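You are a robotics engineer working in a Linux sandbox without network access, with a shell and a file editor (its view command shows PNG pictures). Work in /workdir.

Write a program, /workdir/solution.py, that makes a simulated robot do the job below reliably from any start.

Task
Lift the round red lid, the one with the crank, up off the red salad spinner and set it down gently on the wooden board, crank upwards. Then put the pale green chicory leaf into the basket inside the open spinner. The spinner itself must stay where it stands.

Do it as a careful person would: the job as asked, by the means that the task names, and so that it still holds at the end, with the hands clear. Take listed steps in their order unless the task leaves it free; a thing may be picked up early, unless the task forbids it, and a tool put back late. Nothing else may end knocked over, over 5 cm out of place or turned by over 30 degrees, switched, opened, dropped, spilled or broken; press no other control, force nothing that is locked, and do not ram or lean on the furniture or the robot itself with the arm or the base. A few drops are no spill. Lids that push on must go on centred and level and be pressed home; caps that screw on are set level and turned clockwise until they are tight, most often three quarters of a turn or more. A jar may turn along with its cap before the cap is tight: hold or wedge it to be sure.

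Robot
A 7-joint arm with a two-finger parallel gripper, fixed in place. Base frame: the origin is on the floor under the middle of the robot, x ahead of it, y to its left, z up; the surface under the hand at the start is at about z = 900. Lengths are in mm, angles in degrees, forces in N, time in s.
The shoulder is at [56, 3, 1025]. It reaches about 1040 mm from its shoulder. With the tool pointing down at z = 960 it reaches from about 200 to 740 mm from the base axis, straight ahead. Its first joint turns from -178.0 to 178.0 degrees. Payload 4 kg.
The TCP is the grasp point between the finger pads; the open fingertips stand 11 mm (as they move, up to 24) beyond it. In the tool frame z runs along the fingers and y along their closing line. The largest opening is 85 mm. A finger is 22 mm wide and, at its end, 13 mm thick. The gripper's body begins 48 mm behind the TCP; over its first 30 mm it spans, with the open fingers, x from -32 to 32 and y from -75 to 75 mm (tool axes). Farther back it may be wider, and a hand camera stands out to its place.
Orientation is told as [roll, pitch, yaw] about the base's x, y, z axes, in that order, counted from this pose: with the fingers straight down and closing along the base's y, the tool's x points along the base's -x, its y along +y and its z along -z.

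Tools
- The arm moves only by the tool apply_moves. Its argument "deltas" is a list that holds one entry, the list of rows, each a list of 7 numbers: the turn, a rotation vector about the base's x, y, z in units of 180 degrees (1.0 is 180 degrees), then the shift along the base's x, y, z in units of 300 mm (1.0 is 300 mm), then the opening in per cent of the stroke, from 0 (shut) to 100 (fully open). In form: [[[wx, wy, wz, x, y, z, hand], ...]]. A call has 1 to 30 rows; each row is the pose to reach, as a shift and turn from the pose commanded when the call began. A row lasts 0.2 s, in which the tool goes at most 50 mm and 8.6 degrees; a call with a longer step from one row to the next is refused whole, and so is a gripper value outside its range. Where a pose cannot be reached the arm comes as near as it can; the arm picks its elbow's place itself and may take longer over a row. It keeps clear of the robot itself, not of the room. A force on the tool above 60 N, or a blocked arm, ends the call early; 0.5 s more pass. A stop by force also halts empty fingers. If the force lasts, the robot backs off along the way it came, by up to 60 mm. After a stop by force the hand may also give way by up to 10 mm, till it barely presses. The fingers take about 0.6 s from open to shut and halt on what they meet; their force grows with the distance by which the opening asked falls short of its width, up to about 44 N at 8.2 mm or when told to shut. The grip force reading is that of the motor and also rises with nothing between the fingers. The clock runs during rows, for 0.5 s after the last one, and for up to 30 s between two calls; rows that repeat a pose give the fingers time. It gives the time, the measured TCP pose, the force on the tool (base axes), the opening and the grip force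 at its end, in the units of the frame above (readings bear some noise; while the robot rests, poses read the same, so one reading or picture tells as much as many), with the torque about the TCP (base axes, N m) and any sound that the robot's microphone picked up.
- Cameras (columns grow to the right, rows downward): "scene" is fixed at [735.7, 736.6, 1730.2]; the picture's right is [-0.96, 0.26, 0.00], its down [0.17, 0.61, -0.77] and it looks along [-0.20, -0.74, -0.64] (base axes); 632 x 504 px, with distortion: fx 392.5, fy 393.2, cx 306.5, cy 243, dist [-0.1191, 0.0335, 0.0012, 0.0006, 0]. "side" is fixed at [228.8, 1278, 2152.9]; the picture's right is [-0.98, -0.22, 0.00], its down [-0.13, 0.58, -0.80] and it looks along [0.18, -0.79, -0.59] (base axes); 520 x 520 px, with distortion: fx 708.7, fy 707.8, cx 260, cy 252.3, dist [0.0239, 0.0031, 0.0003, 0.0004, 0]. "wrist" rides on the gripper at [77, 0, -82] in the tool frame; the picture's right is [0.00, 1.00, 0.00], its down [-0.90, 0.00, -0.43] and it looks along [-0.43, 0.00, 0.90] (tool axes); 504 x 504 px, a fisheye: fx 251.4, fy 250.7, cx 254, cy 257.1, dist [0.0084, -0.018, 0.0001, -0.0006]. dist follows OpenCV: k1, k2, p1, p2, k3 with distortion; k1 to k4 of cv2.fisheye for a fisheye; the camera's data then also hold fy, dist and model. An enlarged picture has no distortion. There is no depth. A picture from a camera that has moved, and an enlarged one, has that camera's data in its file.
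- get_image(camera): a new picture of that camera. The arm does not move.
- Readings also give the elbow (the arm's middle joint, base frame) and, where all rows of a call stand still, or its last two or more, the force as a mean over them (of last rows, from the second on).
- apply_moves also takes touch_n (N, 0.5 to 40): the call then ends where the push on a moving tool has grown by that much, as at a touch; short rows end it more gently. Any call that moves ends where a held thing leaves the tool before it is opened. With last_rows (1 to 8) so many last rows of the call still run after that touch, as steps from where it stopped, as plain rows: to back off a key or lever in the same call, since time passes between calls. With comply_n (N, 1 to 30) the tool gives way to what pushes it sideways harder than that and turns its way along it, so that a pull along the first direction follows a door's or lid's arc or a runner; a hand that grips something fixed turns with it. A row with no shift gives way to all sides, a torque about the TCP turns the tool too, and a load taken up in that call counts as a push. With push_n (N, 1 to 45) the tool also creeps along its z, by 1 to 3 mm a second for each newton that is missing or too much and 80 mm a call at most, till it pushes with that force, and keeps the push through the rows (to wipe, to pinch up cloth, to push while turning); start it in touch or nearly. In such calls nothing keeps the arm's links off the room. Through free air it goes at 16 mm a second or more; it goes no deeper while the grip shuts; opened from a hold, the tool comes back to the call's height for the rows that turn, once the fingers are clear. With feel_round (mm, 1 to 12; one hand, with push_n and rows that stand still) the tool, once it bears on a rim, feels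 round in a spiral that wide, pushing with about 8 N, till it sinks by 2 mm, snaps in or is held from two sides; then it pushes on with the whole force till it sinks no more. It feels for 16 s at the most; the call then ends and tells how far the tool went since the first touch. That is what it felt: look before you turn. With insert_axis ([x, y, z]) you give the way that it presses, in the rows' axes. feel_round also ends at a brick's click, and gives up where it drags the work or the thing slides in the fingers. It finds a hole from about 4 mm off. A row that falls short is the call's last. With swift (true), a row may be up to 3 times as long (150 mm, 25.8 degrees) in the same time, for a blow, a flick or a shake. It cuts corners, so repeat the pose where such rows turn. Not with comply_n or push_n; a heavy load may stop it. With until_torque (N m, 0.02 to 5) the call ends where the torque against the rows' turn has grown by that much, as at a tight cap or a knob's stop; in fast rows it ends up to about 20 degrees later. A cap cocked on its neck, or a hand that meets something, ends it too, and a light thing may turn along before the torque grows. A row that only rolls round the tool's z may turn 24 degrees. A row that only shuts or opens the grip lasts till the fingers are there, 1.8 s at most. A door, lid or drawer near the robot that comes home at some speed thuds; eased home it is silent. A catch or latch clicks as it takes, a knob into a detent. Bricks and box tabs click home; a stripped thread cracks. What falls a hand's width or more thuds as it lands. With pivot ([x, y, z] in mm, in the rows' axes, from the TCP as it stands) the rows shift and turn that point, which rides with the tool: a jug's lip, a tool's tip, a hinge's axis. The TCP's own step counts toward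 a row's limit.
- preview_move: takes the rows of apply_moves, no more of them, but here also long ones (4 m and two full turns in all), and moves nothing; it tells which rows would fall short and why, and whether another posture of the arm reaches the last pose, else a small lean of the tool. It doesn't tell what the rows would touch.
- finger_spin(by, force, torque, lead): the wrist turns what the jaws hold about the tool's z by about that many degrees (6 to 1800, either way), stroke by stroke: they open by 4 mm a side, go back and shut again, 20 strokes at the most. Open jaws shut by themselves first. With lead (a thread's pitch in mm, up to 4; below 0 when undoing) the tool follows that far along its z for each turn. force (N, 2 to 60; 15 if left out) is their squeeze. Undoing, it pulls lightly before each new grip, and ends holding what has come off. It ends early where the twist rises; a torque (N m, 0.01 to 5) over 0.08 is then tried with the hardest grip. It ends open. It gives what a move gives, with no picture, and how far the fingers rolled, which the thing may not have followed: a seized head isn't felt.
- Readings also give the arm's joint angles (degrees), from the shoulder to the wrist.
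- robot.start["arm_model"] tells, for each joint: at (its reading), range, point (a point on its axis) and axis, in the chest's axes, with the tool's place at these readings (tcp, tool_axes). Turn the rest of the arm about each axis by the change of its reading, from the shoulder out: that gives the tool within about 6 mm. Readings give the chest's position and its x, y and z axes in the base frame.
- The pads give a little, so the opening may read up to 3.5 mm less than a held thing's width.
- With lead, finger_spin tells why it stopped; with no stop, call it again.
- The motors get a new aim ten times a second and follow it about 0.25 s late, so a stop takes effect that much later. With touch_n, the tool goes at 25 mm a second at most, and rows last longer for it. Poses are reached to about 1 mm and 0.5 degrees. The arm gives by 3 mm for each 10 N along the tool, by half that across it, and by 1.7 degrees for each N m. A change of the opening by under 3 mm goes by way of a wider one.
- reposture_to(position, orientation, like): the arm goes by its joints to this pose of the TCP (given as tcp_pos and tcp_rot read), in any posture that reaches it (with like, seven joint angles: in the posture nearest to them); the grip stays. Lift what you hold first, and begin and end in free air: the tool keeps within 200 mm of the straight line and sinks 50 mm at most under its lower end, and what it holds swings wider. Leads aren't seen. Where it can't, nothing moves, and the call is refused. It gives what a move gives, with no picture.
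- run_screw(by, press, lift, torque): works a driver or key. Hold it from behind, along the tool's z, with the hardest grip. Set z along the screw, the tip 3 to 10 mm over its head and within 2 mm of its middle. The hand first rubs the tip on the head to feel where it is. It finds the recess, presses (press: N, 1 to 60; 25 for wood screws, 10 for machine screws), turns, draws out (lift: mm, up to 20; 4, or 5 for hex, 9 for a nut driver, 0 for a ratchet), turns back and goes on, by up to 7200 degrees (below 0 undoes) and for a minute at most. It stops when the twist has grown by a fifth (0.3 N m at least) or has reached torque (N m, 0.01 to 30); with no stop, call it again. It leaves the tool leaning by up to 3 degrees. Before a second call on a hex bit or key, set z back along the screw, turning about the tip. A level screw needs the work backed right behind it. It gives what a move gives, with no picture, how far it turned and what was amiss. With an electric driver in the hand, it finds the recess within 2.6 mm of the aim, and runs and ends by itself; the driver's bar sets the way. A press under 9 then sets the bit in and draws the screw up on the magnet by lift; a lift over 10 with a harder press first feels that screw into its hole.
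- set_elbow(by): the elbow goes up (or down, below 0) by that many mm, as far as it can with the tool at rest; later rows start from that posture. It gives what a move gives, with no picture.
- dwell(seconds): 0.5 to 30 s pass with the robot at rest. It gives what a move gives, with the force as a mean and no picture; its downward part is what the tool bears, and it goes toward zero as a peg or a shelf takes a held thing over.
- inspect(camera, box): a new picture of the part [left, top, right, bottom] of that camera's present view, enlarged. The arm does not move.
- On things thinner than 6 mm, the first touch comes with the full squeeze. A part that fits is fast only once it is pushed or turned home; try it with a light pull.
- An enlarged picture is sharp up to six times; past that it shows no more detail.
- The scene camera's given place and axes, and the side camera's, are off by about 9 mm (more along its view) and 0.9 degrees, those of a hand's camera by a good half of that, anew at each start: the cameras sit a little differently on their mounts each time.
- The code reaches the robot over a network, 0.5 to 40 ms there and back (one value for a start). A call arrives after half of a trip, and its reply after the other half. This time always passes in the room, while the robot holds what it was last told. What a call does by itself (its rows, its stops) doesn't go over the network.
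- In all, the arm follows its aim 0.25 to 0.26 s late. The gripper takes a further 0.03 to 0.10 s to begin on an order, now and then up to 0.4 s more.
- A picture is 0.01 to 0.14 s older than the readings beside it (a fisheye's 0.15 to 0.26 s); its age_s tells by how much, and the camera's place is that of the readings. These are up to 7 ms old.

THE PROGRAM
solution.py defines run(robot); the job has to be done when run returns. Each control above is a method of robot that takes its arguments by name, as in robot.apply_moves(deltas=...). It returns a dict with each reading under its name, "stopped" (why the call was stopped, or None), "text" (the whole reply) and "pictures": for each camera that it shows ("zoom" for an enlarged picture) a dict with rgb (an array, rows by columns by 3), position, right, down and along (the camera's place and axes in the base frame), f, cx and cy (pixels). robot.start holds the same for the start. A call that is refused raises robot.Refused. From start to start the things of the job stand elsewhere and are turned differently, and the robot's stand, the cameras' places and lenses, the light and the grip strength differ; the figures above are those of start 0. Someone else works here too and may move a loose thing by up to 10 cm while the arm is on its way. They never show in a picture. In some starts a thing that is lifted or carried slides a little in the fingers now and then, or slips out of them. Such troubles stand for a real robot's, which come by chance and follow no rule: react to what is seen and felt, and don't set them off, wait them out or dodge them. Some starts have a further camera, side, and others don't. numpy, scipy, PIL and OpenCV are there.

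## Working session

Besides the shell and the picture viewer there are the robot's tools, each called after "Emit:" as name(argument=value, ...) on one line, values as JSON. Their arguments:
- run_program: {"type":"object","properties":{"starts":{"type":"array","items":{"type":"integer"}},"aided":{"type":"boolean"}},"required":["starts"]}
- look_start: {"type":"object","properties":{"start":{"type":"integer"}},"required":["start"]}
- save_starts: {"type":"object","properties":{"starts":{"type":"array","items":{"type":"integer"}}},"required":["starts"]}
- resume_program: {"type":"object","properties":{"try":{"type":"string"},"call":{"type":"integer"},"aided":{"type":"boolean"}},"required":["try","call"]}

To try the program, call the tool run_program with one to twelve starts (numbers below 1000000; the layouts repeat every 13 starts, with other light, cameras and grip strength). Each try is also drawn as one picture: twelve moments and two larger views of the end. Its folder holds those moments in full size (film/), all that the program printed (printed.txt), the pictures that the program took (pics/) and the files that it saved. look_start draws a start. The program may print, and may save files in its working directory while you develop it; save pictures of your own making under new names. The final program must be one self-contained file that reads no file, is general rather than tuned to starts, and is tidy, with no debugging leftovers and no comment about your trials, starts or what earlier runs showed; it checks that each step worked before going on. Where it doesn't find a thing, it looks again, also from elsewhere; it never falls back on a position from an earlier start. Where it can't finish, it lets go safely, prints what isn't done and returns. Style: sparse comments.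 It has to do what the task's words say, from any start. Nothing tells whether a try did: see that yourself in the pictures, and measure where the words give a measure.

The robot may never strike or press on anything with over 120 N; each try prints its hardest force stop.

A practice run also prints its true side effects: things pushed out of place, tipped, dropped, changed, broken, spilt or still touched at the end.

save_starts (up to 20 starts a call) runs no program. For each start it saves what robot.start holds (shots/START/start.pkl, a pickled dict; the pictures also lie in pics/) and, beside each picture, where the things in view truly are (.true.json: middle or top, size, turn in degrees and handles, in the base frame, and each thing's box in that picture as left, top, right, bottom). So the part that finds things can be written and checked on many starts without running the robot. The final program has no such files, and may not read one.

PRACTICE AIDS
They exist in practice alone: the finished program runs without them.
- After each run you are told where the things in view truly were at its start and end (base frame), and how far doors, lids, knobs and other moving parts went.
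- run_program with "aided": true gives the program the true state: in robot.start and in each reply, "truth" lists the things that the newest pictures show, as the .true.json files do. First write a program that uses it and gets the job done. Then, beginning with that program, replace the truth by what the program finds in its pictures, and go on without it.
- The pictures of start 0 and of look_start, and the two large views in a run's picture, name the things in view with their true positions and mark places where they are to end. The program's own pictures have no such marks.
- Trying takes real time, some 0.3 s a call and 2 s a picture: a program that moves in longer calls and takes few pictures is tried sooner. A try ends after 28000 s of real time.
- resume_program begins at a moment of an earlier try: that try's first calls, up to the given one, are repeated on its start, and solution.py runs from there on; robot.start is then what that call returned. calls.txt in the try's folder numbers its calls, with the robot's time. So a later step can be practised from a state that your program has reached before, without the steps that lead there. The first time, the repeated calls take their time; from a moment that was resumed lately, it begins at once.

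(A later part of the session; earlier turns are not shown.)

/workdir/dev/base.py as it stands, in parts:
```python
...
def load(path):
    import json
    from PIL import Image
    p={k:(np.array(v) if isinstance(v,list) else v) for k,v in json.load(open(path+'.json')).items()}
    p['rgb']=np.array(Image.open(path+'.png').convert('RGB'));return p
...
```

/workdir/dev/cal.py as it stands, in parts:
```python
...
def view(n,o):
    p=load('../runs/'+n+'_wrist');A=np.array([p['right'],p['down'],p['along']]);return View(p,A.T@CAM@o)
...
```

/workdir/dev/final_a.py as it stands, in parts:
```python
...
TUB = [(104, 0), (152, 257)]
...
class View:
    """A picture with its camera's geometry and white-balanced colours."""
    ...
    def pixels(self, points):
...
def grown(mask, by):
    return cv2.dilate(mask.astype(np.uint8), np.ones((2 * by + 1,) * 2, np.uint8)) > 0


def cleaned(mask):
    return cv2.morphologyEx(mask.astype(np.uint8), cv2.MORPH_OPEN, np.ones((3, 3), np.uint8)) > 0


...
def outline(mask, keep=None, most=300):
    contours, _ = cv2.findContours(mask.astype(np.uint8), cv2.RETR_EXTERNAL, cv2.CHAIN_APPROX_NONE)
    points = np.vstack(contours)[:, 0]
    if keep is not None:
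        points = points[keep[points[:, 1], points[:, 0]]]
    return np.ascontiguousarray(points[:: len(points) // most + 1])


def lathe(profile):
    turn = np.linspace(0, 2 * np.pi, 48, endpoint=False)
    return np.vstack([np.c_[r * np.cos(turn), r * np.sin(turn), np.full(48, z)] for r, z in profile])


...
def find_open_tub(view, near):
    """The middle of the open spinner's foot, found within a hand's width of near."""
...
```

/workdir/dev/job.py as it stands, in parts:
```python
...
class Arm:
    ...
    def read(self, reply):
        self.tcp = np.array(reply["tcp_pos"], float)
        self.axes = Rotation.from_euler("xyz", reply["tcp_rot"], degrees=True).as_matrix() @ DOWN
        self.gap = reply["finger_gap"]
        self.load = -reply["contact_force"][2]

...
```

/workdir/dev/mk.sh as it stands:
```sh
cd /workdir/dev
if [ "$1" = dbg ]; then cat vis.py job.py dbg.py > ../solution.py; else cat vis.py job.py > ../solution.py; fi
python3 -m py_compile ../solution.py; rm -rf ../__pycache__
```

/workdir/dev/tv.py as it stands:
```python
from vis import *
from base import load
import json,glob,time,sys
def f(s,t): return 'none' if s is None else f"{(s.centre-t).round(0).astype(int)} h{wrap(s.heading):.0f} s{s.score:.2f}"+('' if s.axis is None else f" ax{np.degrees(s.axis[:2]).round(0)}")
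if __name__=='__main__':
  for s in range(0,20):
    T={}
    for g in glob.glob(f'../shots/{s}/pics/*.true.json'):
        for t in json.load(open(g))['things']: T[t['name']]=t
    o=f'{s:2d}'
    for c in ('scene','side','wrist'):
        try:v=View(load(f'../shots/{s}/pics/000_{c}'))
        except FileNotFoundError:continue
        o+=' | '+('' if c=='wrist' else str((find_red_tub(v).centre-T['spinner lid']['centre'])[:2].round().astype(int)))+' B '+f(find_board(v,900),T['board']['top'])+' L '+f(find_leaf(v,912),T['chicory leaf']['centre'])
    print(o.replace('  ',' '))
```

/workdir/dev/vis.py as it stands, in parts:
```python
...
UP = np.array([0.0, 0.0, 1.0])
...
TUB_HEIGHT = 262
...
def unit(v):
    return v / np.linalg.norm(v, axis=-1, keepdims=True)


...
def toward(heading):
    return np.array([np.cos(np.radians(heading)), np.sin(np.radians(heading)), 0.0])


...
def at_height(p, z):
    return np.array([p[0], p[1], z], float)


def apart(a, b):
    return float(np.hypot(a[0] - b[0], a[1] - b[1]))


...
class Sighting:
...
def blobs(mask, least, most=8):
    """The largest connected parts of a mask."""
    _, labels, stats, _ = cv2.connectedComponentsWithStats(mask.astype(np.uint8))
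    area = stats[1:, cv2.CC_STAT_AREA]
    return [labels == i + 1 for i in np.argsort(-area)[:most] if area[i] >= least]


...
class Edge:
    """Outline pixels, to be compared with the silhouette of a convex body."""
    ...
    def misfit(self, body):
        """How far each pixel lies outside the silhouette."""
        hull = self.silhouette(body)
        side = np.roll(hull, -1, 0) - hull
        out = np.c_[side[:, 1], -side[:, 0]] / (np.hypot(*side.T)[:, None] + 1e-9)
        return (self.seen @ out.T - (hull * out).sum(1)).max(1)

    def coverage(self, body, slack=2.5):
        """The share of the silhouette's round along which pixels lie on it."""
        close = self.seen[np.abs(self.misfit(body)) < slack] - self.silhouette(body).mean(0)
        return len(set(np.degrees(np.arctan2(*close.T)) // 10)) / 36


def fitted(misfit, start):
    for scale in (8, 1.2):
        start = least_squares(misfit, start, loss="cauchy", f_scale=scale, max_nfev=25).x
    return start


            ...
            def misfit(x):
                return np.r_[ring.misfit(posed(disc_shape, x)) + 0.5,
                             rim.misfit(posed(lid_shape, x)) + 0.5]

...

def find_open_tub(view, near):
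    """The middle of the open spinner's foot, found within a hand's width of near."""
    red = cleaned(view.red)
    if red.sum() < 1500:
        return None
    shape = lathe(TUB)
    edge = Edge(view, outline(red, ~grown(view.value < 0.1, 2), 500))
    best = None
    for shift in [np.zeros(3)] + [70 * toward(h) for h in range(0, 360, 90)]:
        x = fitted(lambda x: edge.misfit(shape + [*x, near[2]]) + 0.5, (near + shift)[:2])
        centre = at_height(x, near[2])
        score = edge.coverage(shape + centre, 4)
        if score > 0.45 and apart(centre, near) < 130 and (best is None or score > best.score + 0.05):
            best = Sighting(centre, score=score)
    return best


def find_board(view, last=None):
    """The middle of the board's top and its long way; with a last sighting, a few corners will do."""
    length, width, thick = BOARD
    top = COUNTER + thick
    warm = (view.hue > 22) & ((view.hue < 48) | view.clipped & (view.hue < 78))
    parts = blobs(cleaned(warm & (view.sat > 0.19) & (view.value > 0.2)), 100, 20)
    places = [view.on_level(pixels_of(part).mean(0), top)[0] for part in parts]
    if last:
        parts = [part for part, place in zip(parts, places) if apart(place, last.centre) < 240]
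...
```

```bash
cd /workdir; cat dev/dbg.py; cat dev/scan.sh dev/lg.sh dev/mont.py; ls runs/033_start43 runs/033_start43/pics; cat runs/033_start43/log.txt | tail -50
```

```text
def _log(*a):
    with open('log.txt','a') as f: print(*a,file=f)
_T={}
def _wrapf(name,truth,dz):
    f=globals()[name]
    def g(*a,**k):
        s=f(*a,**k);t=_T.get(truth)
        if s is None:_log('  >',name,None)
        elif isinstance(s,Sighting):
            c=None if t is None else np.array(t.get('centre',t.get('top')))+[0,0,dz]
            _log('  >',name,s.centre.round(1),'h%.0f s%.2f'%(wrap(s.heading),s.score),'' if s.axis is None else np.degrees(s.axis[:2]).round(1),'' if c is None else f'err {(s.centre-c).round(1)}')
        else:_log('  >',name,s)
        return s
    g.__name__=name;globals()[name]=g
for _n in (('find_lid','spinner lid',39),('find_board','board',0),('find_leaf','chicory leaf',5),('find_open_tub','inside of the spinner basket',-26),('camera_offset','',0),('leaf_down_in','',0)):_wrapf(*_n)
class _Robot:
    def __init__(s,r):
        s.r=r;s.start=r.start;s.Refused=r.Refused;s.n=0
        for t in r.start.get('truth',[]):_T[t['name']]=t
    def __getattr__(s,n):
        def call(**k):
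            import sys
            who=[];fr=sys._getframe(1)
            while fr and len(who)<3: who.append(fr.f_code.co_name);fr=fr.f_back
            r=getattr(s.r,n)(**k);s.n+=1;o=''
            for t in r.get('truth',[]):
                _T[t['name']]=t
                if 'tcp_pos' in r and t['name'] in('spinner lid','chicory leaf') and np.linalg.norm(np.array(t['centre'])-r['tcp_pos'])<90:
                    o+=f" rel {(np.array(t['centre'])-r['tcp_pos']).round(1)} t{t.get('tilt')}"
            if 'tcp_pos' in r and n!='get_image':
                _log(s.n,'<'.join(w for w in who if w!='move'),r['time_s'],r['tcp_pos'],'Fz',r.get('mean force',r['contact_force'])[2],'gap',r['finger_gap'],r['finger_force'],str([round(x) for x in r['joint angles']]).replace(' ',''),(r['stopped'] or '')[:60],r.get('sound',''),o)
            else:_log(s.n,n,k.get('camera',''))
            return r
        return call
_run=run
def run(robot):
    _run(_Robot(robot))
# short summary of runs: slides, holds, odd stops
for r in "$@"; do
echo "$(basename $r) lid: $(grep -E '^[0-9]+ (shift<grip_lid|move_lid|shift<move_lid)' $r/log.txt | sed -E 's/.*rel \[.* (-?[0-9.]+) *\] (t[0-9]+).*/\1\2/; s/^[0-9]+ .*left the tool.*/LOST/; s/^[0-9]+ .*/?/' | tr '\n' ' ') bd$(grep -c bear_down $r/log.txt) leaf: $(grep -E '^[0-9]+ (grip_leaf|carry_leaf)' $r/log.txt | sed -E 's/.*gap ([0-9.]+).*rel \[.* (-?[0-9.]+) *\] (t[0-9]+).*/\1:\2\3/; s/^[0-9]+ .*left the tool.*/LOST/; s/^[0-9]+ .*/?/' | tr '\n' ' ')"
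grep -E "stopped|thud" $r/log.txt | grep -vE "^[0-9]+ (grip_lid|shift<move_lid|straddle_leaf|move_leaf|let_go)[^ ]* .*force on the tool changed" | grep -v "set_gap<pinch_leaf" | cut -c1-200 | sed 's/^/     /'
grep "None" $r/log.txt | sed 's/^/     /'
done
# log lines FROM..TO of a run, shortened
grep -v "get_image\|overlook" runs/$1/log.txt | awk -v a=$2 -v b=$3 '{if($1+0>0)n=$1+0} n>=a&&n<=b' | sed -E 's/\[-?[0-9]+(,-?[0-9]+){6}\]//; s/stopped in row ([0-9]+): the force on the tool changed[a-z ]*/TOUCH\1 /; s/stopped in row ([0-9]+): the held thing left[a-z; ]*/LOST\1 /; s/<(attempt|move_leaf|grip_leaf|move_lid|run)//g; s/<(enter|reach_for_leaf)//g; s/, /,/g; s/  +/ /g; s/\[ /[/g' | cut -c1-150
import sys,glob
from PIL import Image,ImageDraw
fs=[f for a in sys.argv[2:] for f in sorted(glob.glob(a))]
n=int(sys.argv[1]);ims=[Image.open(f).convert('RGB') for f in fs]
w=max(i.size[0] for i in ims);h=max(i.size[1] for i in ims)
W=Image.new('RGB',(w*n,h*((len(ims)+n-1)//n)))
for i,m in enumerate(ims):
    ImageDraw.Draw(m).text((3,3),fs[i].replace('runs/','').replace('pics/',''),fill=(0,255,255));W.paste(m,((i%n)*w,(i//n)*h))
W.save('/workdir/pics/m.png')
runs/033_start43:
calls.txt
film
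film.png
log.txt
pics
printed.txt
solution.py

runs/033_start43/pics:
000_scene.json
000_scene.png
000_side.json
000_side.png
000_wrist.json
000_wrist.png
007_wrist.json
007_wrist.png
008_wrist.json
008_wrist.png
009_wrist.json
009_wrist.png
010_scene.json
010_scene.png
011_side.json
011_side.png
012_wrist.json
012_wrist.png
015_wrist.json
015_wrist.png
018_wrist.json
018_wrist.png
024_scene.json
024_scene.png
037_wrist.json
037_wrist.png
041_wrist.json
041_wrist.png
046_scene.json
046_scene.png
051_scene.json
051_scene.png
065_wrist.json
065_wrist.png
066_scene.json
066_scene.png
069_wrist.json
069_wrist.png
073_wrist.json
073_wrist.png
076_wrist.json
076_wrist.png
081_wrist.json
081_wrist.png
097_wrist.json
097_wrist.png
113_wrist.json
113_wrist.png
  > find_lid [ 593.5  181.3 1003.4] h60 s1.92 [-0.2  0.5] err [-1.5 -0.7 -0.6]
54 get_image scene
  > find_board [591.3 162.9 922. ] h45 s0.47  err [-5.7 -3.1  0. ]
55 overlook<search<reach_for_leaf 96.9 [478.3, 37.4, 1319.5] Fz -0.6 gap 85.2 0.0 [5,-6,0,72,0,79,0]   
56 overlook<search 98.1 [478.1, 37.8, 1320.6] Fz 0.32 gap 85.2 0.1 [5,-6,0,71,0,80,0]   
57 get_image wrist
  > find_leaf [397.9  31.1 912. ] h-136 s0.79  err [2.9 3.1 0. ]
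58 reach_for_leaf<grip_leaf 106.7 [403.0, 36.1, 1201.6] Fz -0.27 gap 85.2 0.0 [7,5,1,72,0,102,-141]   
59 approach<enter 112.1 [402.0, 36.3, 1093.1] Fz -0.24 gap 85.2 0.0 [7,4,1,93,0,82,-141]   
60 get_image wrist
  > find_leaf [397.3  31.6 912. ] h-135 s0.92  err [2.3 3.6 0. ]
61 approach<enter 118.0 [401.8, 37.0, 1002.7] Fz 0.06 gap 85.2 0.0 [7,8,1,106,0,66,-140]   
62 get_image wrist
  > find_leaf [397.2  30.4 912. ] h-135 s0.92  err [2.2 2.4 0. ]
63 set_gap<straddle_leaf<grip_leaf 120.8 [401.8, 37.0, 1002.9] Fz 0.09 gap 56.2 0.1 [7,8,1,106,0,66,-140]   
64 approach<enter 124.4 [402.1, 35.0, 938.7] Fz -0.44 gap 56.2 0.0 [7,13,1,114,0,54,-140]    rel [ -7.1  -7.  -31.7] t1
65 straddle_leaf<grip_leaf 127.7 [401.3, 36.5, 919.7] Fz 0.2 gap 56.2 0.3 [7,14,1,116,0,50,-140] stopped in row 14: the force on the tool changed by as much    rel [ -6.3  -8.5 -12.7] t1
66 get_image wrist
  > find_leaf [396.5  29.6 912.3] h-135 s0.81  err [1.5 1.6 0.3]
67 pinch_leaf<grip_leaf 130.4 [411.9, 24.6, 921.8] Fz 0.04 gap 56.2 0.0 [5,15,2,114,-1,51,-138]    rel [-12.9  -0.6 -15.8] t24
68 pinch_leaf<grip_leaf 132.2 [403.2, 33.2, 922.7] Fz -0.07 gap 56.2 0.0 [7,14,2,116,-1,50,-139]    rel [ -4.2  -9.2 -16.7] t24
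69 set_gap<pinch_leaf<grip_leaf 133.5 [403.3, 33.1, 922.6] Fz -0.09 gap 45.2 0.1 [7,14,2,116,-1,50,-140]    rel [ -4.3  -9.1 -16.6] t24
70 pinch_leaf<grip_leaf 134.7 [403.3, 33.1, 922.7] Fz 0.32 gap 45.2 0.1 [7,14,2,116,-1,50,-140]    rel [ -4.3  -9.1 -16.7] t24
71 set_gap<pinch_leaf<grip_leaf 136.0 [403.3, 33.1, 922.9] Fz 0.43 gap 38.3 0.1 [7,14,2,116,-1,50,-140]    rel [ -6.3  -8.1 -16.9] t27
72 set_gap<pinch_leaf<grip_leaf 137.3 [403.1, 33.8, 923.7] Fz 2.27 gap 33.6 1.0 [7,14,2,116,-1,50,-140]    rel [ -7.1  -6.8 -17.7] t27
73 set_gap<pinch_leaf<grip_leaf 138.7 [403.0, 33.8, 925.4] Fz 6.21 gap 30.2 5.7 [7,14,2,115,-1,51,-140]    rel [ -7.   -6.8 -18.4] t31
74 set_gap<pinch_leaf<grip_leaf 140.3 [402.6, 33.6, 924.1] Fz 4.7 gap 23.4 0.3 [7,14,2,116,0,50,-140] stopped in row 3: the held thing left the tool; the commande   rel [ -8.6  -5.6 -10.1] t53
75 set_gap<pinch_leaf<grip_leaf 141.7 [402.5, 33.6, 924.3] Fz 0.73 gap 18.3 0.4 [7,14,2,116,0,50,-140]    rel [-9.5 -4.6 -8.3] t64
76 set_gap<pinch_leaf<grip_leaf 143.2 [402.2, 33.5, 924.6] Fz -0.05 gap 11.6 16.3 [7,14,2,116,0,51,-140]    rel [-7.2 -7.5 -4.6] t93
77 grip_leaf<move_leaf 145.0 [402.6, 32.5, 938.3] Fz -0.08 gap 11.6 16.8 [7,13,2,114,0,53,-140]    rel [-6.6 -7.5 -4.3] t93
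78 carry_leaf<move_leaf 150.2 [670.0, -283.7, 1238.7] Fz -0.01 gap 11.6 16.2 [-26,41,-3,16,2,97,0]    rel [10.  -4.3  0.3] t93
79 get_image wrist
  > find_open_tub [ 652.8 -264.6  900. ] h0 s0.50  
80 move_leaf<attempt 153.8 [648.0, -263.9, 1041.9] Fz 1.08 gap 11.6 15.8 [-25,55,-3,20,2,106,0]    rel [ 9.  -3.1 -5.9] t90
81 approach<move_leaf 154.9 [646.4, -263.2, 1039.7] Fz 0.3 gap 11.6 16.2 [-25,55,-3,19,2,106,0] stopped in row 2: the force on the tool changed by as much a   rel [ 8.6 -3.8 -5.7] t90
82 let_go<attempt<run 155.9 [647.5, -263.7, 1040.4] Fz 0.26 gap 11.6 16.1 [-25,55,-2,20,2,106,-1]    rel [ 8.5 -3.3 -6.4] t90
83 let_go<attempt 157.2 [646.7, -263.3, 1036.6] Fz 1.1 gap 11.6 16.0 [-25,54,-3,22,2,104,-1] stopped in row 3: the force on the tool changed by as much a   rel [ 8.3 -3.7 -6.6] t90
84 set_gap<leave<let_go 158.5 [647.2, -263.4, 1036.8] Fz 0.22 gap 31.5 0.0 [-25,54,-2,22,2,104,0]   
85 retreat<leave 161.9 [618.0, -248.2, 1240.7] Fz 0.16 gap 31.5 0.1 [-25,31,-3,31,2,96,0]   
86 rise<leave 163.0 [618.0, -248.3, 1240.5] Fz 0.3 gap 31.5 0.1 [-25,31,-3,31,2,96,0]   
87 rise<leave 164.8 [574.8, -226.4, 1320.6] Fz 0.74 gap 31.5 0.0 [-26,14,-3,50,2,81,-1]   
88 set_gap<leave<let_go 166.3 [574.9, -226.4, 1320.5] Fz -0.04 gap 84.9 0.1 [-26,14,-3,50,2,81,-1]   
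89 overlook<leaf_in_basket<move_leaf 168.1 [443.0, -171.2, 1319.8] Fz -0.5 gap 84.9 0.0 [-27,-6,-2,72,-1,79,1]   
90 overlook<leaf_in_basket 169.3 [444.0, -170.7, 1319.9] Fz -0.07 gap 84.9 0.1 [-27,-6,-2,71,-1,80,1]   
91 set_gap<leaf_in_basket<move_leaf 170.4 [444.0, -170.7, 1320.1] Fz 0.15 gap 84.9 0.1 [-27,-6,-2,71,-1,80,1]   
92 leaf_in_basket<move_leaf 172.7 [616.1, -250.6, 1240.8] Fz 0.26 gap 84.9 0.0 [-24,32,3,30,-2,97,1]   
93 get_image wrist
  > leaf_down_in True
94 overlook<run<run 175.4 [479.1, 0.7, 1320.0] Fz -0.5 gap 84.9 0.1 [-1,-6,0,72,0,79,0]   
95 overlook<run 176.6 [480.5, -0.7, 1320.7] Fz 0.24 gap 84.9 0.0 [-1,-6,0,71,0,80,0]   
```

```bash
cd /workdir; python3 dev/mont.py 2 runs/033_start43/pics/097_wrist.png runs/033_start43/pics/113_wrist.png; grep -h find_open_tub runs/03*_start*/log.txt | head -60; ls dev/t*.py; head -30 dev/tb.py
```

```text
  > find_open_tub [ 740. -262.  900.] h0 s0.89  
  > find_open_tub [ 741.1 -262.7  900. ] h0 s0.92  
  > find_open_tub [ 741.6 -262.   900. ] h0 s0.89  
  > find_open_tub [ 775.8 -296.9  900. ] h0 s0.86  
  > find_open_tub [ 740.5 -262.6  900. ] h0 s0.89  err [-0.5  0.4  0. ]
  > find_open_tub [ 705.5 -297.3  900. ] h0 s0.92  err [-0.5  0.7  0. ]
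  > find_open_tub [ 776.1 -297.5  900. ] h0 s0.86  
  > find_open_tub [ 705.2 -296.   900. ] h0 s0.89  
  > find_open_tub [ 741.3 -261.5  900. ] h0 s0.86  
  > find_open_tub [ 703.8 -295.7  900. ] h0 s0.89  err [-2.2  2.3  0. ]
  > find_open_tub [ 741.5 -262.2  900. ] h0 s0.94  
  > find_open_tub [ 704.2 -298.   900. ] h0 s0.83  
  > find_open_tub [ 739.8 -261.3  900. ] h0 s0.89  
  > find_open_tub [ 774.9 -297.2  900. ] h0 s0.86  
  > find_open_tub [ 705.6 -297.8  900. ] h0 s0.86  
  > find_open_tub [ 743.6 -260.1  900. ] h0 s0.92  err [2.6 2.9 0. ]
  > find_open_tub [ 778.2 -299.3  900. ] h0 s0.89  
  > find_open_tub [ 652.8 -264.6  900. ] h0 s0.50  
dev/tb.py
dev/tl.py
dev/tv.py
dev/tv2.py
dev/tv3.py
from tv import *
for s in range(20):
    T={}
    for g in glob.glob(f'../shots/{s}/pics/*.true.json'):
        for t in json.load(open(g))['things']: T[t['name']]=t
    B=np.array(T['board']['top']);last=Sighting(B+[40,60,0],45)
    print(s,[f(find_board(View(load(f'../shots/{s}/pics/000_{c}')),l),B) for c,l in(('wrist',None),('scene',last),('side',last))])
B=np.array([597,166,922.])
for n in '016_scene 033_scene 036_scene 038_scene 017_side 039_side 077_side 080_side 082_side 052_wrist'.split():
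    print(n,[f(find_board(View(load('../runs/013_start4/pics/'+n)),Sighting(B+d,45)),B) for d in([0,0,0],[50,70,0],[-70,0,0])])
```

View /workdir/pics/m.png

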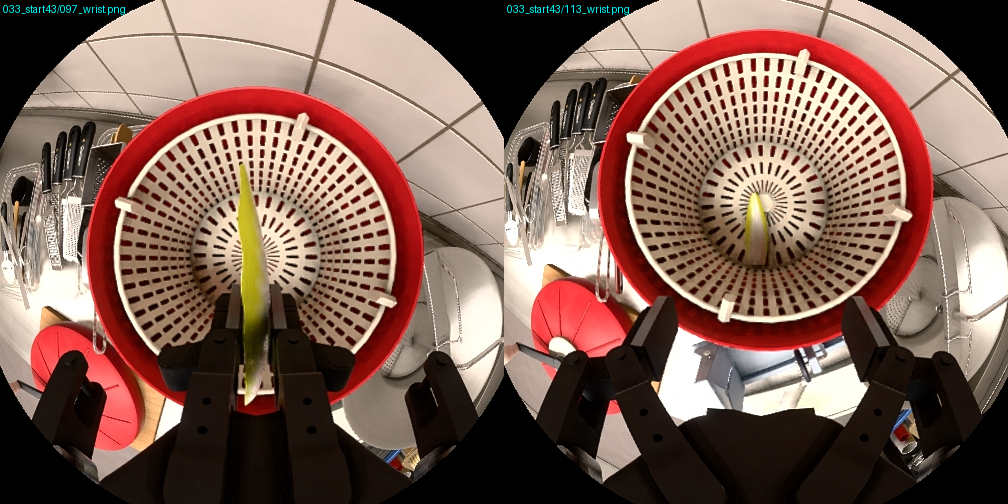

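```bash
cd /workdir/dev; cat tv.py | head -30; cat > tt.py <<'E'
from tv import *
v=View(load('../runs/033_start43/pics/097_wrist'))
red=cleaned(v.red)
px=outline(red, ~grown(v.value < 0.1, 2), 500)
im=v.rgb.astype(np.uint8).copy()
for p in px: cv2.circle(im,tuple(int(a) for a in p),1,(0,255,255),-1)
for p in v.pixels(lathe(TUB)+[706,-298,900]): cv2.circle(im,tuple(int(a) for a in p),1,(0,0,255),-1)
cv2.imwrite('../pics/m.png',cv2.resize(np.hstack([im,np.dstack([red*255]*3).astype(np.uint8)]),None,fx=1.5,fy=1.5)[...,::-1])
print(find_open_tub(v,np.array([706,-298,900.])))
E
python3 tt.py
```

```text
from vis import *
from base import load
import json,glob,time,sys
def f(s,t): return 'none' if s is None else f"{(s.centre-t).round(0).astype(int)} h{wrap(s.heading):.0f} s{s.score:.2f}"+('' if s.axis is None else f" ax{np.degrees(s.axis[:2]).round(0)}")
if __name__=='__main__':
  for s in range(0,20):
    T={}
    for g in glob.glob(f'../shots/{s}/pics/*.true.json'):
        for t in json.load(open(g))['things']: T[t['name']]=t
    o=f'{s:2d}'
    for c in ('scene','side','wrist'):
        try:v=View(load(f'../shots/{s}/pics/000_{c}'))
        except FileNotFoundError:continue
        o+=' | '+('' if c=='wrist' else str((find_red_tub(v).centre-T['spinner lid']['centre'])[:2].round().astype(int)))+' B '+f(find_board(v,900),T['board']['top'])+' L '+f(find_leaf(v,912),T['chicory leaf']['centre'])
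    print(o.replace('  ',' '))
Sighting(centre=array([ 653.64131115, -265.64291467,  900.        ]), heading=0.0, axis=None, score=0.4722222222222222)
```

View /workdir/pics/m.png

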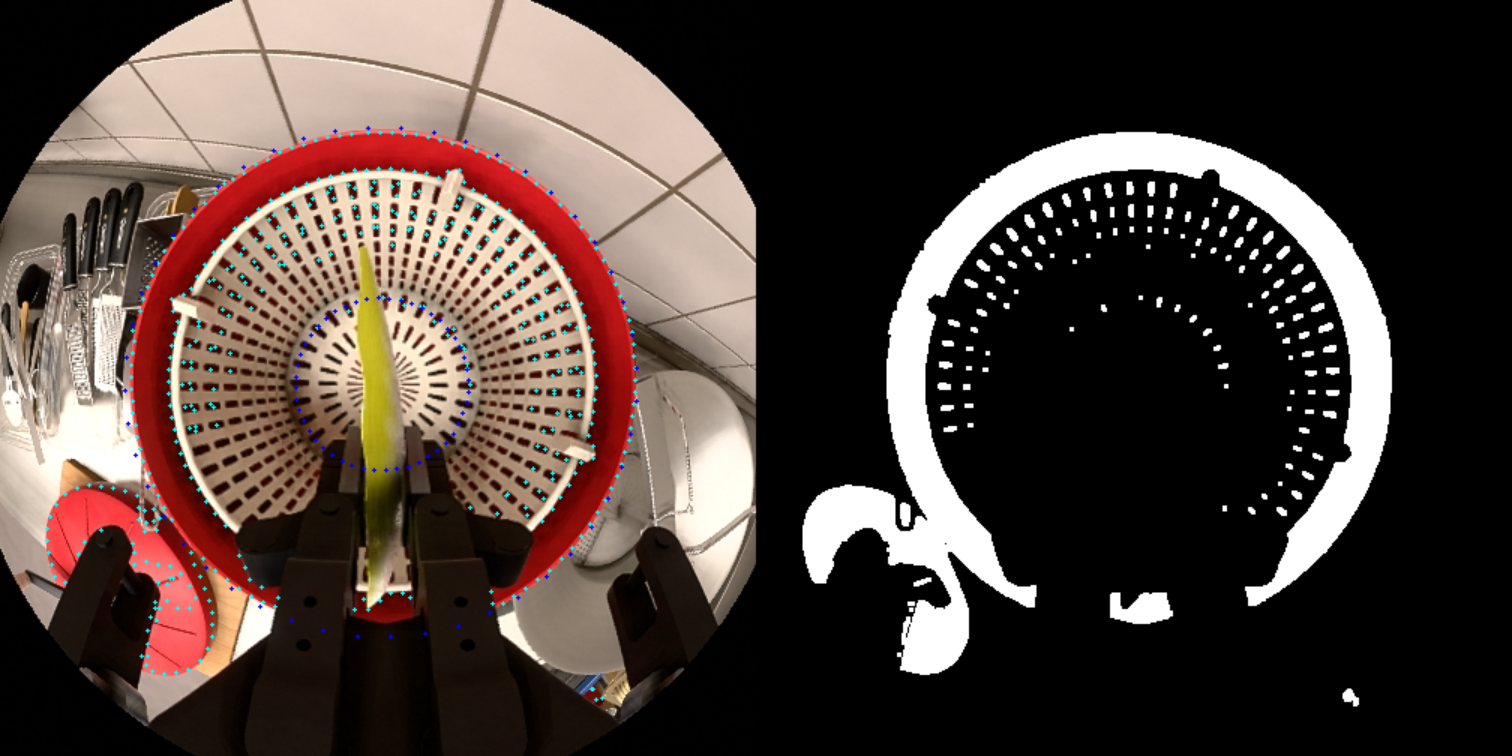

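```bash
cd /workdir/dev; cp vis.py vis_v2.py; cp job.py job_v3.py; python3 - <<'E'
s=open('vis.py').read()
a=s.index('def find_open_tub'); b=s.index('def find_board')
s=s[:a]+'''def find_open_tub(view, near):
    """The middle of the open spinner's foot, found within a hand's width of near."""
    parts = blobs(cleaned(view.red), 1500, 3)
    if not parts:
        return None
    red = np.any(parts, axis=0)
    pixels = outline(red, ~grown(view.value < 0.1, 2), 500)
    within = pixels + 4 * unit(view.pixels(near + TUB_HEIGHT * UP) - pixels)
    outer = pixels[red[tuple(np.clip(within[:, ::-1], 0, np.subtract(red.shape, 1)).astype(int).T)]]
    if len(outer) < 60:
        return None
    shape = lathe(TUB)
    edge = Edge(view, outer)
    best = None
    for shift in [np.zeros(3)] + [70 * toward(h) for h in range(0, 360, 90)]:
        x = fitted(lambda x: edge.misfit(shape + [*x, near[2]]) + 0.5, (near + shift)[:2])
        centre = at_height(x, near[2])
        score = edge.coverage(shape + centre, 4)
        if score > 0.6 and apart(centre, near) < 130 and (best is None or score > best.score):
            best = Sighting(centre, score=score)
    return best


'''+s[b:]
open('vis.py','w').write(s)
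E
cat > tt.py <<'E'
from tv import *
import re,os
TUBS={'A':(776,-299),'B':(705,-299),'C':(740,-264)}
lay=lambda n:'A' if n%13 in(0,3) else 'B' if n%13 in(1,4,6,8,10) else 'C'
rng=np.random.default_rng(0)
for r in sorted(glob.glob('../runs/03[0-9]_start*')):
    n=int(r.split('start')[1]);T=np.array([*TUBS[lay(n)],900.])
    for p in sorted(glob.glob(r+'/pics/*wrist.png')):
        pic=load(p[:-4])
        if apart(pic['position'],T)>110 or pic['position'][2]<1280 or pic['along'][2]>-0.85: continue
        v=View(pic)
        if v.red.mean()>0.3: continue
        o=[]
        for d in [0,50,100,100]:
            s=find_open_tub(v,T+d*toward(rng.uniform(0,360)))
            o.append('none' if s is None else f"{apart(s.centre,T):.0f}/{s.score:.2f}")
        print(p[8:],*o)
E
time python3 tt.py
```

```text
030_start20/pics/109_wrist.png none none none none
030_start20/pics/119_wrist.png none none none none
030_start21/pics/115_wrist.png 4/0.78 4/0.83 4/0.83 4/0.81
030_start21/pics/124_wrist.png 4/0.97 4/0.94 4/0.94 4/0.92
030_start22/pics/112_wrist.png none none none none
030_start22/pics/121_wrist.png none none none none
030_start23/pics/080_wrist.png 4/0.81 4/0.78 4/0.78 4/0.81
030_start23/pics/090_wrist.png 4/0.92 4/0.94 4/0.94 4/0.94
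030_start24/pics/075_wrist.png none none none none
030_start24/pics/085_wrist.png none none none none
030_start25/pics/116_wrist.png none none none none
030_start25/pics/125_wrist.png none none none none
030_start26/pics/075_wrist.png none none none none
030_start26/pics/085_wrist.png none none none none
030_start27/pics/075_wrist.png none none none none
030_start27/pics/085_wrist.png none none none none
030_start28/pics/114_wrist.png none none none none
030_start28/pics/123_wrist.png none none none none
030_start29/pics/113_wrist.png none none none none
030_start29/pics/123_wrist.png none none none none
030_start30/pics/075_wrist.png none none none none
030_start30/pics/085_wrist.png none none none none
030_start31/pics/075_wrist.png none none none none
030_start31/pics/085_wrist.png none none none none
031_start20/pics/115_wrist.png none none none none
031_start20/pics/124_wrist.png none none none none
031_start25/pics/074_wrist.png none none none none
031_start25/pics/084_wrist.png none none none none
031_start28/pics/075_wrist.png none none none none
031_start28/pics/085_wrist.png none none none none
031_start29/pics/076_wrist.png none none none none
031_start29/pics/086_wrist.png none none none none
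032_start20/pics/079_wrist.png none none none none
032_start20/pics/089_wrist.png none none none none
032_start21/pics/076_wrist.png 4/0.81 4/0.81 4/0.81 4/0.81
032_start21/pics/086_wrist.png 4/0.94 4/0.94 4/0.92 4/0.94
032_start29/pics/076_wrist.png none none none none
032_start29/pics/086_wrist.png none none none none
033_start32/pics/078_wrist.png 2/0.67 2/0.72 2/0.75 2/0.64
033_start32/pics/088_wrist.png 2/0.86 2/0.83 2/0.83 2/0.86
033_start33/pics/088_wrist.png none none none none
033_start33/pics/098_wrist.png none none none none
033_start34/pics/077_wrist.png 7/0.61 none none 7/0.61
033_start34/pics/087_wrist.png 6/0.64 6/0.69 6/0.67 6/0.67
033_start35/pics/077_wrist.png 6/0.81 6/0.81 6/0.83 6/0.83
033_start35/pics/087_wrist.png 6/0.92 6/0.92 6/0.94 6/0.92
033_start36/pics/077_wrist.png none none none none
033_start36/pics/087_wrist.png none none none none
033_start38/pics/076_wrist.png none none none none
033_start38/pics/086_wrist.png none none none none
033_start39/pics/079_wrist.png 4/0.83 4/0.86 4/0.86 4/0.86
033_start39/pics/089_wrist.png 3/0.64 3/0.64 3/0.67 3/0.64
033_start40/pics/077_wrist.png none none none none
033_start40/pics/087_wrist.png none none none none
033_start41/pics/097_wrist.png 7/0.61 7/0.61 7/0.61 7/0.61
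033_start41/pics/107_wrist.png 6/0.72 6/0.72 6/0.75 6/0.75
033_start42/pics/077_wrist.png 1/0.72 1/0.72 1/0.72 1/0.72
033_start42/pics/087_wrist.png none none none none
033_start43/pics/097_wrist.png 3/0.64 3/0.61 3/0.64 3/0.61
033_start43/pics/113_wrist.png 3/0.64 3/0.69 3/0.69 3/0.69
real	1m9.377s
user	1m8.035s
sys	0m0.619s
```

```bash
cd /workdir/dev; cat > tt2.py <<'E'
from tv import *
import vis_v2
ims=[]
for p,T in (('033_start36/pics/077_wrist',(705,-299)),('033_start38/pics/076_wrist',(740,-264)),('033_start33/pics/088_wrist',(740,-264))):
    v=View(load('../runs/'+p));near=np.array([*T,900.])
    parts = blobs(cleaned(v.red), 1500, 3)
    red = np.any(parts, axis=0)
    pixels = outline(red, ~grown(v.value < 0.1, 2), 500)
    within = pixels + 4 * unit(v.pixels(near + TUB_HEIGHT * UP) - pixels)
    outer = pixels[red[tuple(np.clip(within[:, ::-1], 0, np.subtract(red.shape, 1)).astype(int).T)]]
    im=v.rgb.astype(np.uint8).copy()
    for q in outer: cv2.circle(im,tuple(int(a) for a in q),1,(0,255,255),-1)
    for q in v.pixels(lathe(TUB)+near): cv2.circle(im,tuple(int(a) for a in q),1,(0,0,255),-1)
    ims.append(im)
    e=Edge(v,outer);print(np.percentile(e.misfit(lathe(TUB)+near),[10,30,50,70,90]).round(1),e.coverage(lathe(TUB)+near,4),vis_v2.find_open_tub(v,near))
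cv2.imwrite('../pics/m.png',np.hstack(ims)[...,::-1])
E
python3 tt2.py; grep -h camera_offset ../runs/033_start3[638]/log.txt
```

```text
[  2.6   5.3   9.   19.6 130.7] 0.2222222222222222 None
[-21.  -19.5 -17.7 -15.9  91.9] 0.027777777777777776 None
[ -3.9   3.4   8.   11.3 108.8] 0.3055555555555556 None
  > camera_offset [-7.    0.75  1.5 ]
  > camera_offset [-0.75 -2.25 11.75]
  > camera_offset [  8.5   -3.25 -13.75]
```

View /workdir/pics/m.png

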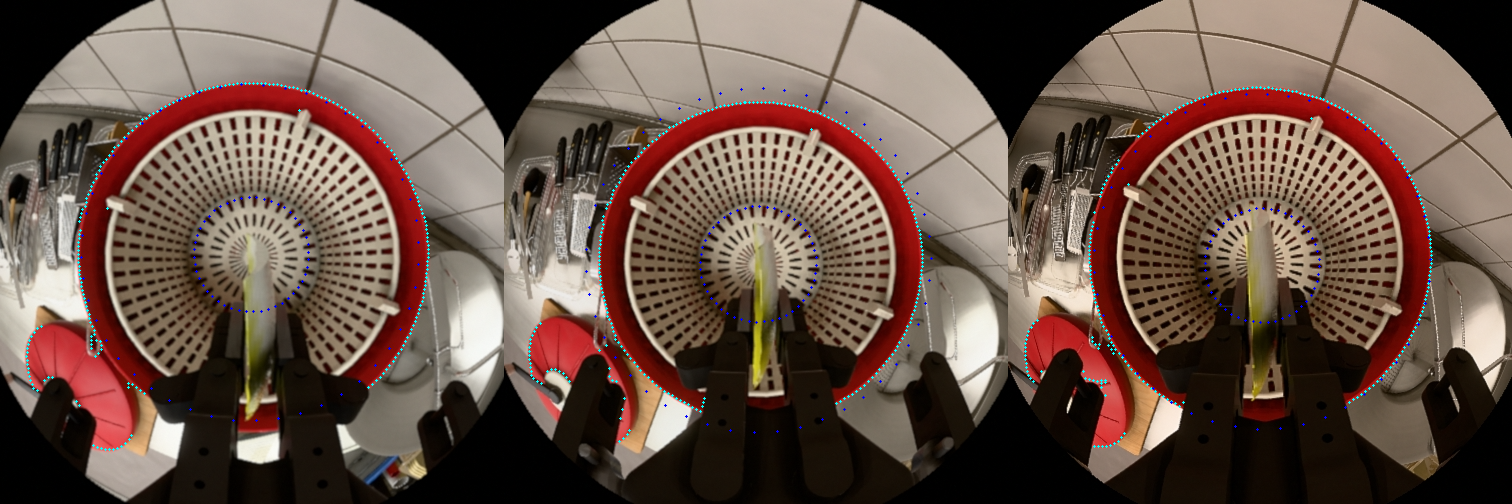

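```bash
cd /workdir/dev; python3 - <<'E'
s=open('vis.py').read()
old=s[s.index("        x = fitted(lambda x: edge.misfit(shape + [*x, near[2]])"):s.index("def find_board")]
new='''        centre = fitted(lambda x: edge.misfit(shape + x) + 0.5, near + shift)
        score = edge.coverage(shape + centre, 3)
        plausible = apart(centre, near) < 130 and abs(centre[2] - near[2]) < 25
        if plausible and score > 0.6 and (best is None or score > best.score):
            best = Sighting(at_height(centre, near[2]), score=score)
    return best


'''
s=s.replace(old,new)
open('vis.py','w').write(s)
E
time python3 tt.py
```

```text
030_start20/pics/109_wrist.png 9/0.81 9/0.81 9/0.78 9/0.81
030_start20/pics/119_wrist.png 9/0.94 9/0.94 9/0.92 9/0.94
030_start21/pics/115_wrist.png 3/0.81 3/0.83 3/0.83 3/0.81
030_start21/pics/124_wrist.png 3/0.94 3/0.94 3/0.89 3/0.94
030_start22/pics/112_wrist.png 7/0.86 7/0.86 7/0.86 7/0.86
030_start22/pics/121_wrist.png 7/0.83 7/0.78 7/0.81 7/0.81
030_start23/pics/080_wrist.png 5/0.81 5/0.78 5/0.78 5/0.81
030_start23/pics/090_wrist.png 5/0.92 5/0.94 5/0.94 5/0.94
030_start24/pics/075_wrist.png 1/0.83 1/0.86 1/0.83 1/0.86
030_start24/pics/085_wrist.png 1/0.94 1/0.92 1/0.94 1/0.92
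030_start25/pics/116_wrist.png 5/0.75 5/0.81 5/0.81 5/0.78
030_start25/pics/125_wrist.png 5/0.94 5/0.94 5/0.94 5/0.94
030_start26/pics/075_wrist.png 6/0.89 6/0.86 6/0.86 6/0.89
030_start26/pics/085_wrist.png 5/0.81 5/0.86 5/0.89 5/0.83
030_start27/pics/075_wrist.png 2/0.86 2/0.86 2/0.86 2/0.89
030_start27/pics/085_wrist.png 2/0.83 2/0.89 2/0.83 2/0.86
030_start28/pics/114_wrist.png 3/0.83 3/0.83 3/0.83 3/0.83
030_start28/pics/123_wrist.png 2/0.92 2/0.92 2/0.92 2/0.92
030_start29/pics/113_wrist.png 4/0.86 4/0.86 4/0.89 4/0.89
030_start29/pics/123_wrist.png 3/0.86 3/0.86 3/0.86 3/0.86
030_start30/pics/075_wrist.png 5/0.75 5/0.75 5/0.78 5/0.81
030_start30/pics/085_wrist.png 5/0.92 5/0.94 5/0.94 5/0.94
030_start31/pics/075_wrist.png 9/0.89 9/0.89 9/0.86 9/0.86
030_start31/pics/085_wrist.png 8/0.83 8/0.83 8/0.81 8/0.81
031_start20/pics/115_wrist.png 9/0.81 9/0.83 9/0.83 9/0.81
031_start20/pics/124_wrist.png 9/0.94 9/0.94 9/0.94 9/0.92
031_start25/pics/074_wrist.png 5/0.75 5/0.75 5/0.81 5/0.81
031_start25/pics/084_wrist.png 4/0.94 4/0.94 4/0.94 4/0.92
031_start28/pics/075_wrist.png 3/0.81 3/0.83 3/0.83 3/0.81
031_start28/pics/085_wrist.png 2/0.92 2/0.92 2/0.94 2/0.92
031_start29/pics/076_wrist.png 4/0.89 4/0.86 4/0.89 4/0.86
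031_start29/pics/086_wrist.png 3/0.81 3/0.86 3/0.83 3/0.86
032_start20/pics/079_wrist.png 9/0.78 9/0.78 9/0.78 9/0.78
032_start20/pics/089_wrist.png 9/0.94 9/0.94 9/0.94 9/0.94
032_start21/pics/076_wrist.png 3/0.81 3/0.81 3/0.83 3/0.83
032_start21/pics/086_wrist.png 3/0.89 3/0.97 3/0.94 3/0.94
032_start29/pics/076_wrist.png 3/0.89 3/0.89 3/0.89 3/0.86
032_start29/pics/086_wrist.png 3/0.86 3/0.86 3/0.86 3/0.86
033_start32/pics/078_wrist.png 3/0.81 3/0.83 3/0.83 3/0.83
033_start32/pics/088_wrist.png 3/0.92 3/0.94 3/0.94 3/0.92
033_start33/pics/088_wrist.png 7/0.86 7/0.86 7/0.86 7/0.86
033_start33/pics/098_wrist.png 7/0.81 7/0.86 7/0.83 7/0.83
033_start34/pics/077_wrist.png 11/0.81 11/0.81 11/0.83 11/0.81
033_start34/pics/087_wrist.png 10/0.89 10/0.92 10/0.89 10/0.89
033_start35/pics/077_wrist.png 8/0.86 8/0.89 8/0.89 8/0.86
033_start35/pics/087_wrist.png 7/0.92 7/0.94 7/0.94 7/0.92
033_start36/pics/077_wrist.png 6/0.75 6/0.81 6/0.78 6/0.78
033_start36/pics/087_wrist.png 5/0.94 5/0.97 5/0.97 5/0.92
033_start38/pics/076_wrist.png 2/0.89 2/0.86 2/0.89 2/0.89
033_start38/pics/086_wrist.png 2/0.89 2/0.83 2/0.83 2/0.83
033_start39/pics/079_wrist.png 4/0.83 4/0.86 4/0.86 4/0.86
033_start39/pics/089_wrist.png 4/0.64 4/0.64 4/0.67 4/0.64
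033_start40/pics/077_wrist.png 0/0.86 0/0.86 0/0.86 0/0.86
033_start40/pics/087_wrist.png 0/0.89 0/0.89 0/0.94 0/0.94
033_start41/pics/097_wrist.png 4/0.83 4/0.81 4/0.83 4/0.81
033_start41/pics/107_wrist.png 4/0.94 4/0.94 3/0.94 3/0.94
033_start42/pics/077_wrist.png 3/0.89 3/0.86 3/0.89 3/0.86
033_start42/pics/087_wrist.png 3/0.72 3/0.75 3/0.72 3/0.72
033_start43/pics/097_wrist.png 1/0.89 1/0.86 1/0.89 1/0.89
033_start43/pics/113_wrist.png 1/0.97 1/1.00 1/1.00 1/1.00
real	0m49.812s
user	0m49.856s
sys	0m0.457s
```

```bash
cd /workdir; head -16 runs/033_start33/log.txt; cat runs/033_start33/printed.txt; head -12 runs/033_start33/calls.txt | cut -c1-300; for r in runs/033_start*; do head -3 $r/log.txt | tail -2| cut -c1-140; done
```

```text
1 set_gap<survey<attempt 1.2 [372.0, -36.7, 1129.3] Fz 0.11 gap 85.1 0.0 [-5,0,2,91,0,89,-173]   
2 rise<survey 2.7 [372.1, -36.2, 1190.3] Fz 0.41 gap 85.1 0.2 [-4,1,2,80,0,100,-173]   
3 rise<survey 4.6 [371.6, -37.5, 1320.2] Fz 0.46 gap 85.1 0.2 [-9,-19,0,80,-1,84,-172]   
4 let_go<attempt<run 5.7 [371.6, -37.5, 1320.2] Fz -0.14 gap 85.1 0.1 [-9,-19,0,80,-1,84,-172]   
5 shift<leave 7.4 [366.2, -36.4, 1367.8] Fz 0.23 gap 85.1 0.0 [-4,-16,2,68,1,93,-174]   
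6 rise<leave 8.6 [366.1, -36.4, 1367.9] Fz 0.01 gap 85.1 0.0 [-4,-16,2,68,1,93,-174]   
7 rise<leave 9.7 [366.1, -36.4, 1367.9] Fz -0.04 gap 85.1 0.0 [-4,-16,2,68,1,93,-174]   
8 set_gap<leave<let_go 10.8 [366.1, -36.4, 1367.9] Fz -0.21 gap 85.1 0.1 [-4,-16,2,68,1,93,-174]   
9 set_gap<survey<attempt 11.9 [366.1, -36.4, 1367.9] Fz -0.06 gap 85.1 0.2 [-4,-16,2,68,1,93,-174]   
10 rise<survey 13.1 [366.1, -36.3, 1367.9] Fz 0.02 gap 85.1 0.2 [-4,-16,2,68,1,93,-174]   
11 rise<survey 14.2 [366.1, -36.4, 1367.9] Fz 0.1 gap 85.1 0.0 [-4,-16,2,68,1,93,-174]   
12 overlook<survey<attempt 23.7 [480.0, 0.5, 1319.9] Fz 0.4 gap 85.1 0.0 [1,-6,1,72,0,79,0]   
13 overlook<survey 24.8 [480.0, 0.4, 1319.8] Fz 0.11 gap 85.1 0.1 [1,-6,1,72,0,79,0]   
14 get_image wrist
  > camera_offset [-7.    0.75  1.5 ]
15 get_image wrist
survey: it found no way there; nothing moved
Done.
1 1.2 s apply_moves
2 2.7 s apply_moves
3 4.6 s apply_moves
4 5.7 s dwell
5 7.4 s apply_moves
6 8.6 s apply_moves
7 9.7 s apply_moves
8 10.8 s apply_moves
9 11.9 s apply_moves
10 13.1 s apply_moves
11 14.2 s apply_moves
12 23.7 s reposture_to
2 rise<survey 2.8 [494.4, -77.1, 1189.6] Fz 0.63 gap 85.1 0.1 [7,20,29,58,-10,105,-162]   
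3 rise<survey 4.7 [491.9, -77.7, 1321.3] Fz 0.42 gap 85.1 0.1 [18,-5,24,70,4,79,-172]   
2 rise<survey 2.7 [372.1, -36.2, 1190.3] Fz 0.41 gap 85.1 0.2 [-4,1,2,80,0,100,-173]   
3 rise<survey 4.6 [371.6, -37.5, 1320.2] Fz 0.46 gap 85.1 0.2 [-9,-19,0,80,-1,84,-172]   
2 rise<survey 2.7 [492.8, -77.3, 1190.0] Fz 0.68 gap 85.1 0.2 [6,19,27,58,-9,104,-162]   
3 rise<survey 4.6 [492.7, -76.2, 1319.6] Fz 0.11 gap 85.1 0.0 [16,-4,23,70,3,79,-172]   
2 rise<survey 2.7 [372.1, -35.5, 1189.7] Fz 0.29 gap 85.6 0.1 [-4,0,2,80,0,100,-173]   
3 rise<survey 4.6 [372.4, -35.5, 1318.6] Fz 0.22 gap 85.6 0.1 [-5,-19,1,81,1,84,-174]   
2 rise<survey 2.7 [492.8, -76.1, 1191.0] Fz 0.47 gap 85.4 0.1 [7,19,29,58,-10,105,-162]   
3 rise<survey 4.6 [491.6, -75.6, 1319.7] Fz 0.3 gap 85.4 0.1 [18,-5,24,70,4,79,-173]   
2 rise<survey 2.7 [374.0, -35.6, 1188.0] Fz 0.73 gap 85.1 0.0 [110,-34,63,81,33,112,143]   
3 rise<survey 4.7 [372.5, -36.0, 1319.9] Fz 0.32 gap 85.1 0.0 [85,-32,26,81,47,104,142]   
2 rise<survey 2.7 [371.4, -37.0, 1189.8] Fz 0.41 gap 85.3 0.0 [-70,28,-106,78,28,108,151]   
3 rise<survey 4.7 [373.2, -36.5, 1320.3] Fz 0.53 gap 85.3 0.1 [-97,30,-149,79,45,100,146]   
2 rise<survey 2.7 [371.1, -50.8, 1188.6] Fz 0.49 gap 85.1 0.1 [-126,-28,-70,78,-28,110,-131]   
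3 rise<survey 4.6 [371.0, -51.9, 1321.8] Fz 0.26 gap 85.1 0.1 [-98,-29,-27,79,-45,103,-127]   
2 rise<survey 2.7 [492.9, -76.1, 1190.8] Fz 0.77 gap 85.4 0.1 [6,19,27,58,-9,105,-162]   
3 rise<survey 4.6 [493.4, -76.1, 1320.8] Fz 0.17 gap 85.4 0.1 [16,-4,22,70,4,79,-172]   
2 rise<survey 2.7 [371.9, -35.5, 1189.2] Fz 0.3 gap 85.1 0.0 [110,-34,63,81,33,112,143]   
3 rise<survey 4.6 [370.8, -35.2, 1320.1] Fz 0.71 gap 85.1 0.0 [85,-32,26,81,47,105,141]   
2 rise<survey 2.7 [370.4, -51.5, 1190.0] Fz 0.56 gap 85.1 0.0 [-8,1,2,80,0,100,-170]   
3 rise<survey 4.6 [370.0, -51.3, 1320.4] Fz 0.35 gap 85.1 0.1 [-9,-19,1,80,0,84,-170]   
2 rise<survey 2.7 [492.8, -77.3, 1190.1] Fz 0.46 gap 85.1 0.2 [6,19,27,58,-9,105,-162]   
3 rise<survey 4.7 [492.3, -77.6, 1320.0] Fz 0.16 gap 85.1 0.0 [16,-4,23,70,3,79,-172]   
```

```bash
cd /workdir; sh dev/lg.sh 033_start37 10 40; cat runs/033_start37/printed.txt; grep -n "move_lid" runs/033_start37/calls.txt | head; sed -n 20,30p runs/033_start37/calls.txt | cut -c1-400
```

```text
12 view_lid<grip_lid 24.9 [617.7,-212.3,1370.5] Fz 0.28 gap 85.1 0.0 
 > find_lid [740.4 -262.3 1221.7] h19 s1.92 [-0.6 0.4] err [0.4 1.7 -0.3]
14 grip_lid 27.7 [671.1,-275.6,1303.0] Fz 0.3 gap 85.1 0.1 
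15 raise_elbow<grip_lid 28.5 [671.1,-275.4,1303.3] Fz 0.4 gap 85.1 0.1 
 > find_lid [740.4 -263.3 1222.3] h18 s1.36 [-0.1 0.3] err [0.4 0.7 0.3]
17 set_gap<grip_lid 30.3 [671.1,-275.4,1303.3] Fz 0.19 gap 55.5 0.0 
18 approach<grip_lid 34.8 [731.7,-265.9,1249.2] Fz 0.03 gap 55.5 0.0 rel [8.3 1.9 -66.2] t0
19 grip_lid 37.6 [730.9,-264.6,1237.1] Fz -0.5 gap 55.5 0.0 TOUCH11 [9.1 0.6 -54.1] t0
 > find_board [636. 200.7 922. ] h45 s1.00 err [4. -0.3 0. ]
21 set_gap<grip_lid 39.1 [731.1,-264.2,1237.9] Fz 2.09 gap 33.6 33.5 rel [8.9 2.2 -54.9] t0
22 shift<grip_lid 41.0 [730.8,-264.7,1248.1] Fz -7.28 gap 33.6 33.9 rel [9.2 1.7 -55.1] t0
23 move_lid 43.6 [670.9,-0.9,1300.1] Fz 2.0 gap 0.1 23.8 LOST11 
24 let_go 44.6 [672.4,-7.8,1297.8] Fz -0.03 gap 0.1 24.4 
25 shift<leave 46.1 [664.3,-13.7,1340.9] Fz 0.2 gap 0.1 24.5 
26 rise<leave 47.2 [664.3,-13.6,1340.9] Fz 0.24 gap 0.1 24.3 
27 rise<leave 48.8 [622.2,-12.3,1341.9] Fz -0.18 gap 0.1 24.3 
28 set_gap<leave<let_go 50.5 [622.1,-12.4,1341.1] Fz 0.33 gap 85.1 0.0 
29 view_lid<grip_lid 53.0 [619.8,-222.4,1371.0] Fz 0.38 gap 85.1 0.1 
 > find_lid None
 > find_lid None
 > find_lid None
 > find_lid None
 > find_lid None
 > find_lid None
 > find_lid None
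move_lid: the thing slipped out of the fingers
move_lid: the lid is not to be seen
move_lid: the lid is not to be seen
move_lid: the lid is not to be seen
move_lid: the lid is not to be seen
move_lid: the lid is not to be seen
move_lid: the lid is not to be seen
move_lid: the lid is not to be seen
move_lid: the lid is not to be seen
move_lid failed
Not done: the lid is not on the board; the leaf is not in the basket
20 37.6 s get_image
21 39.1 s apply_moves
22 41.0 s apply_moves
23 43.6 s apply_moves
24 44.6 s dwell
25 46.1 s apply_moves
26 47.2 s apply_moves
27 48.8 s apply_moves
28 50.5 s apply_moves
29 53.0 s apply_moves
30 53.0 s get_image
```

```bash
cd /workdir; sh dev/mk.sh dbg; awk 'length>110' dev/vis.py dev/job.py
```

```text
(no output)
```

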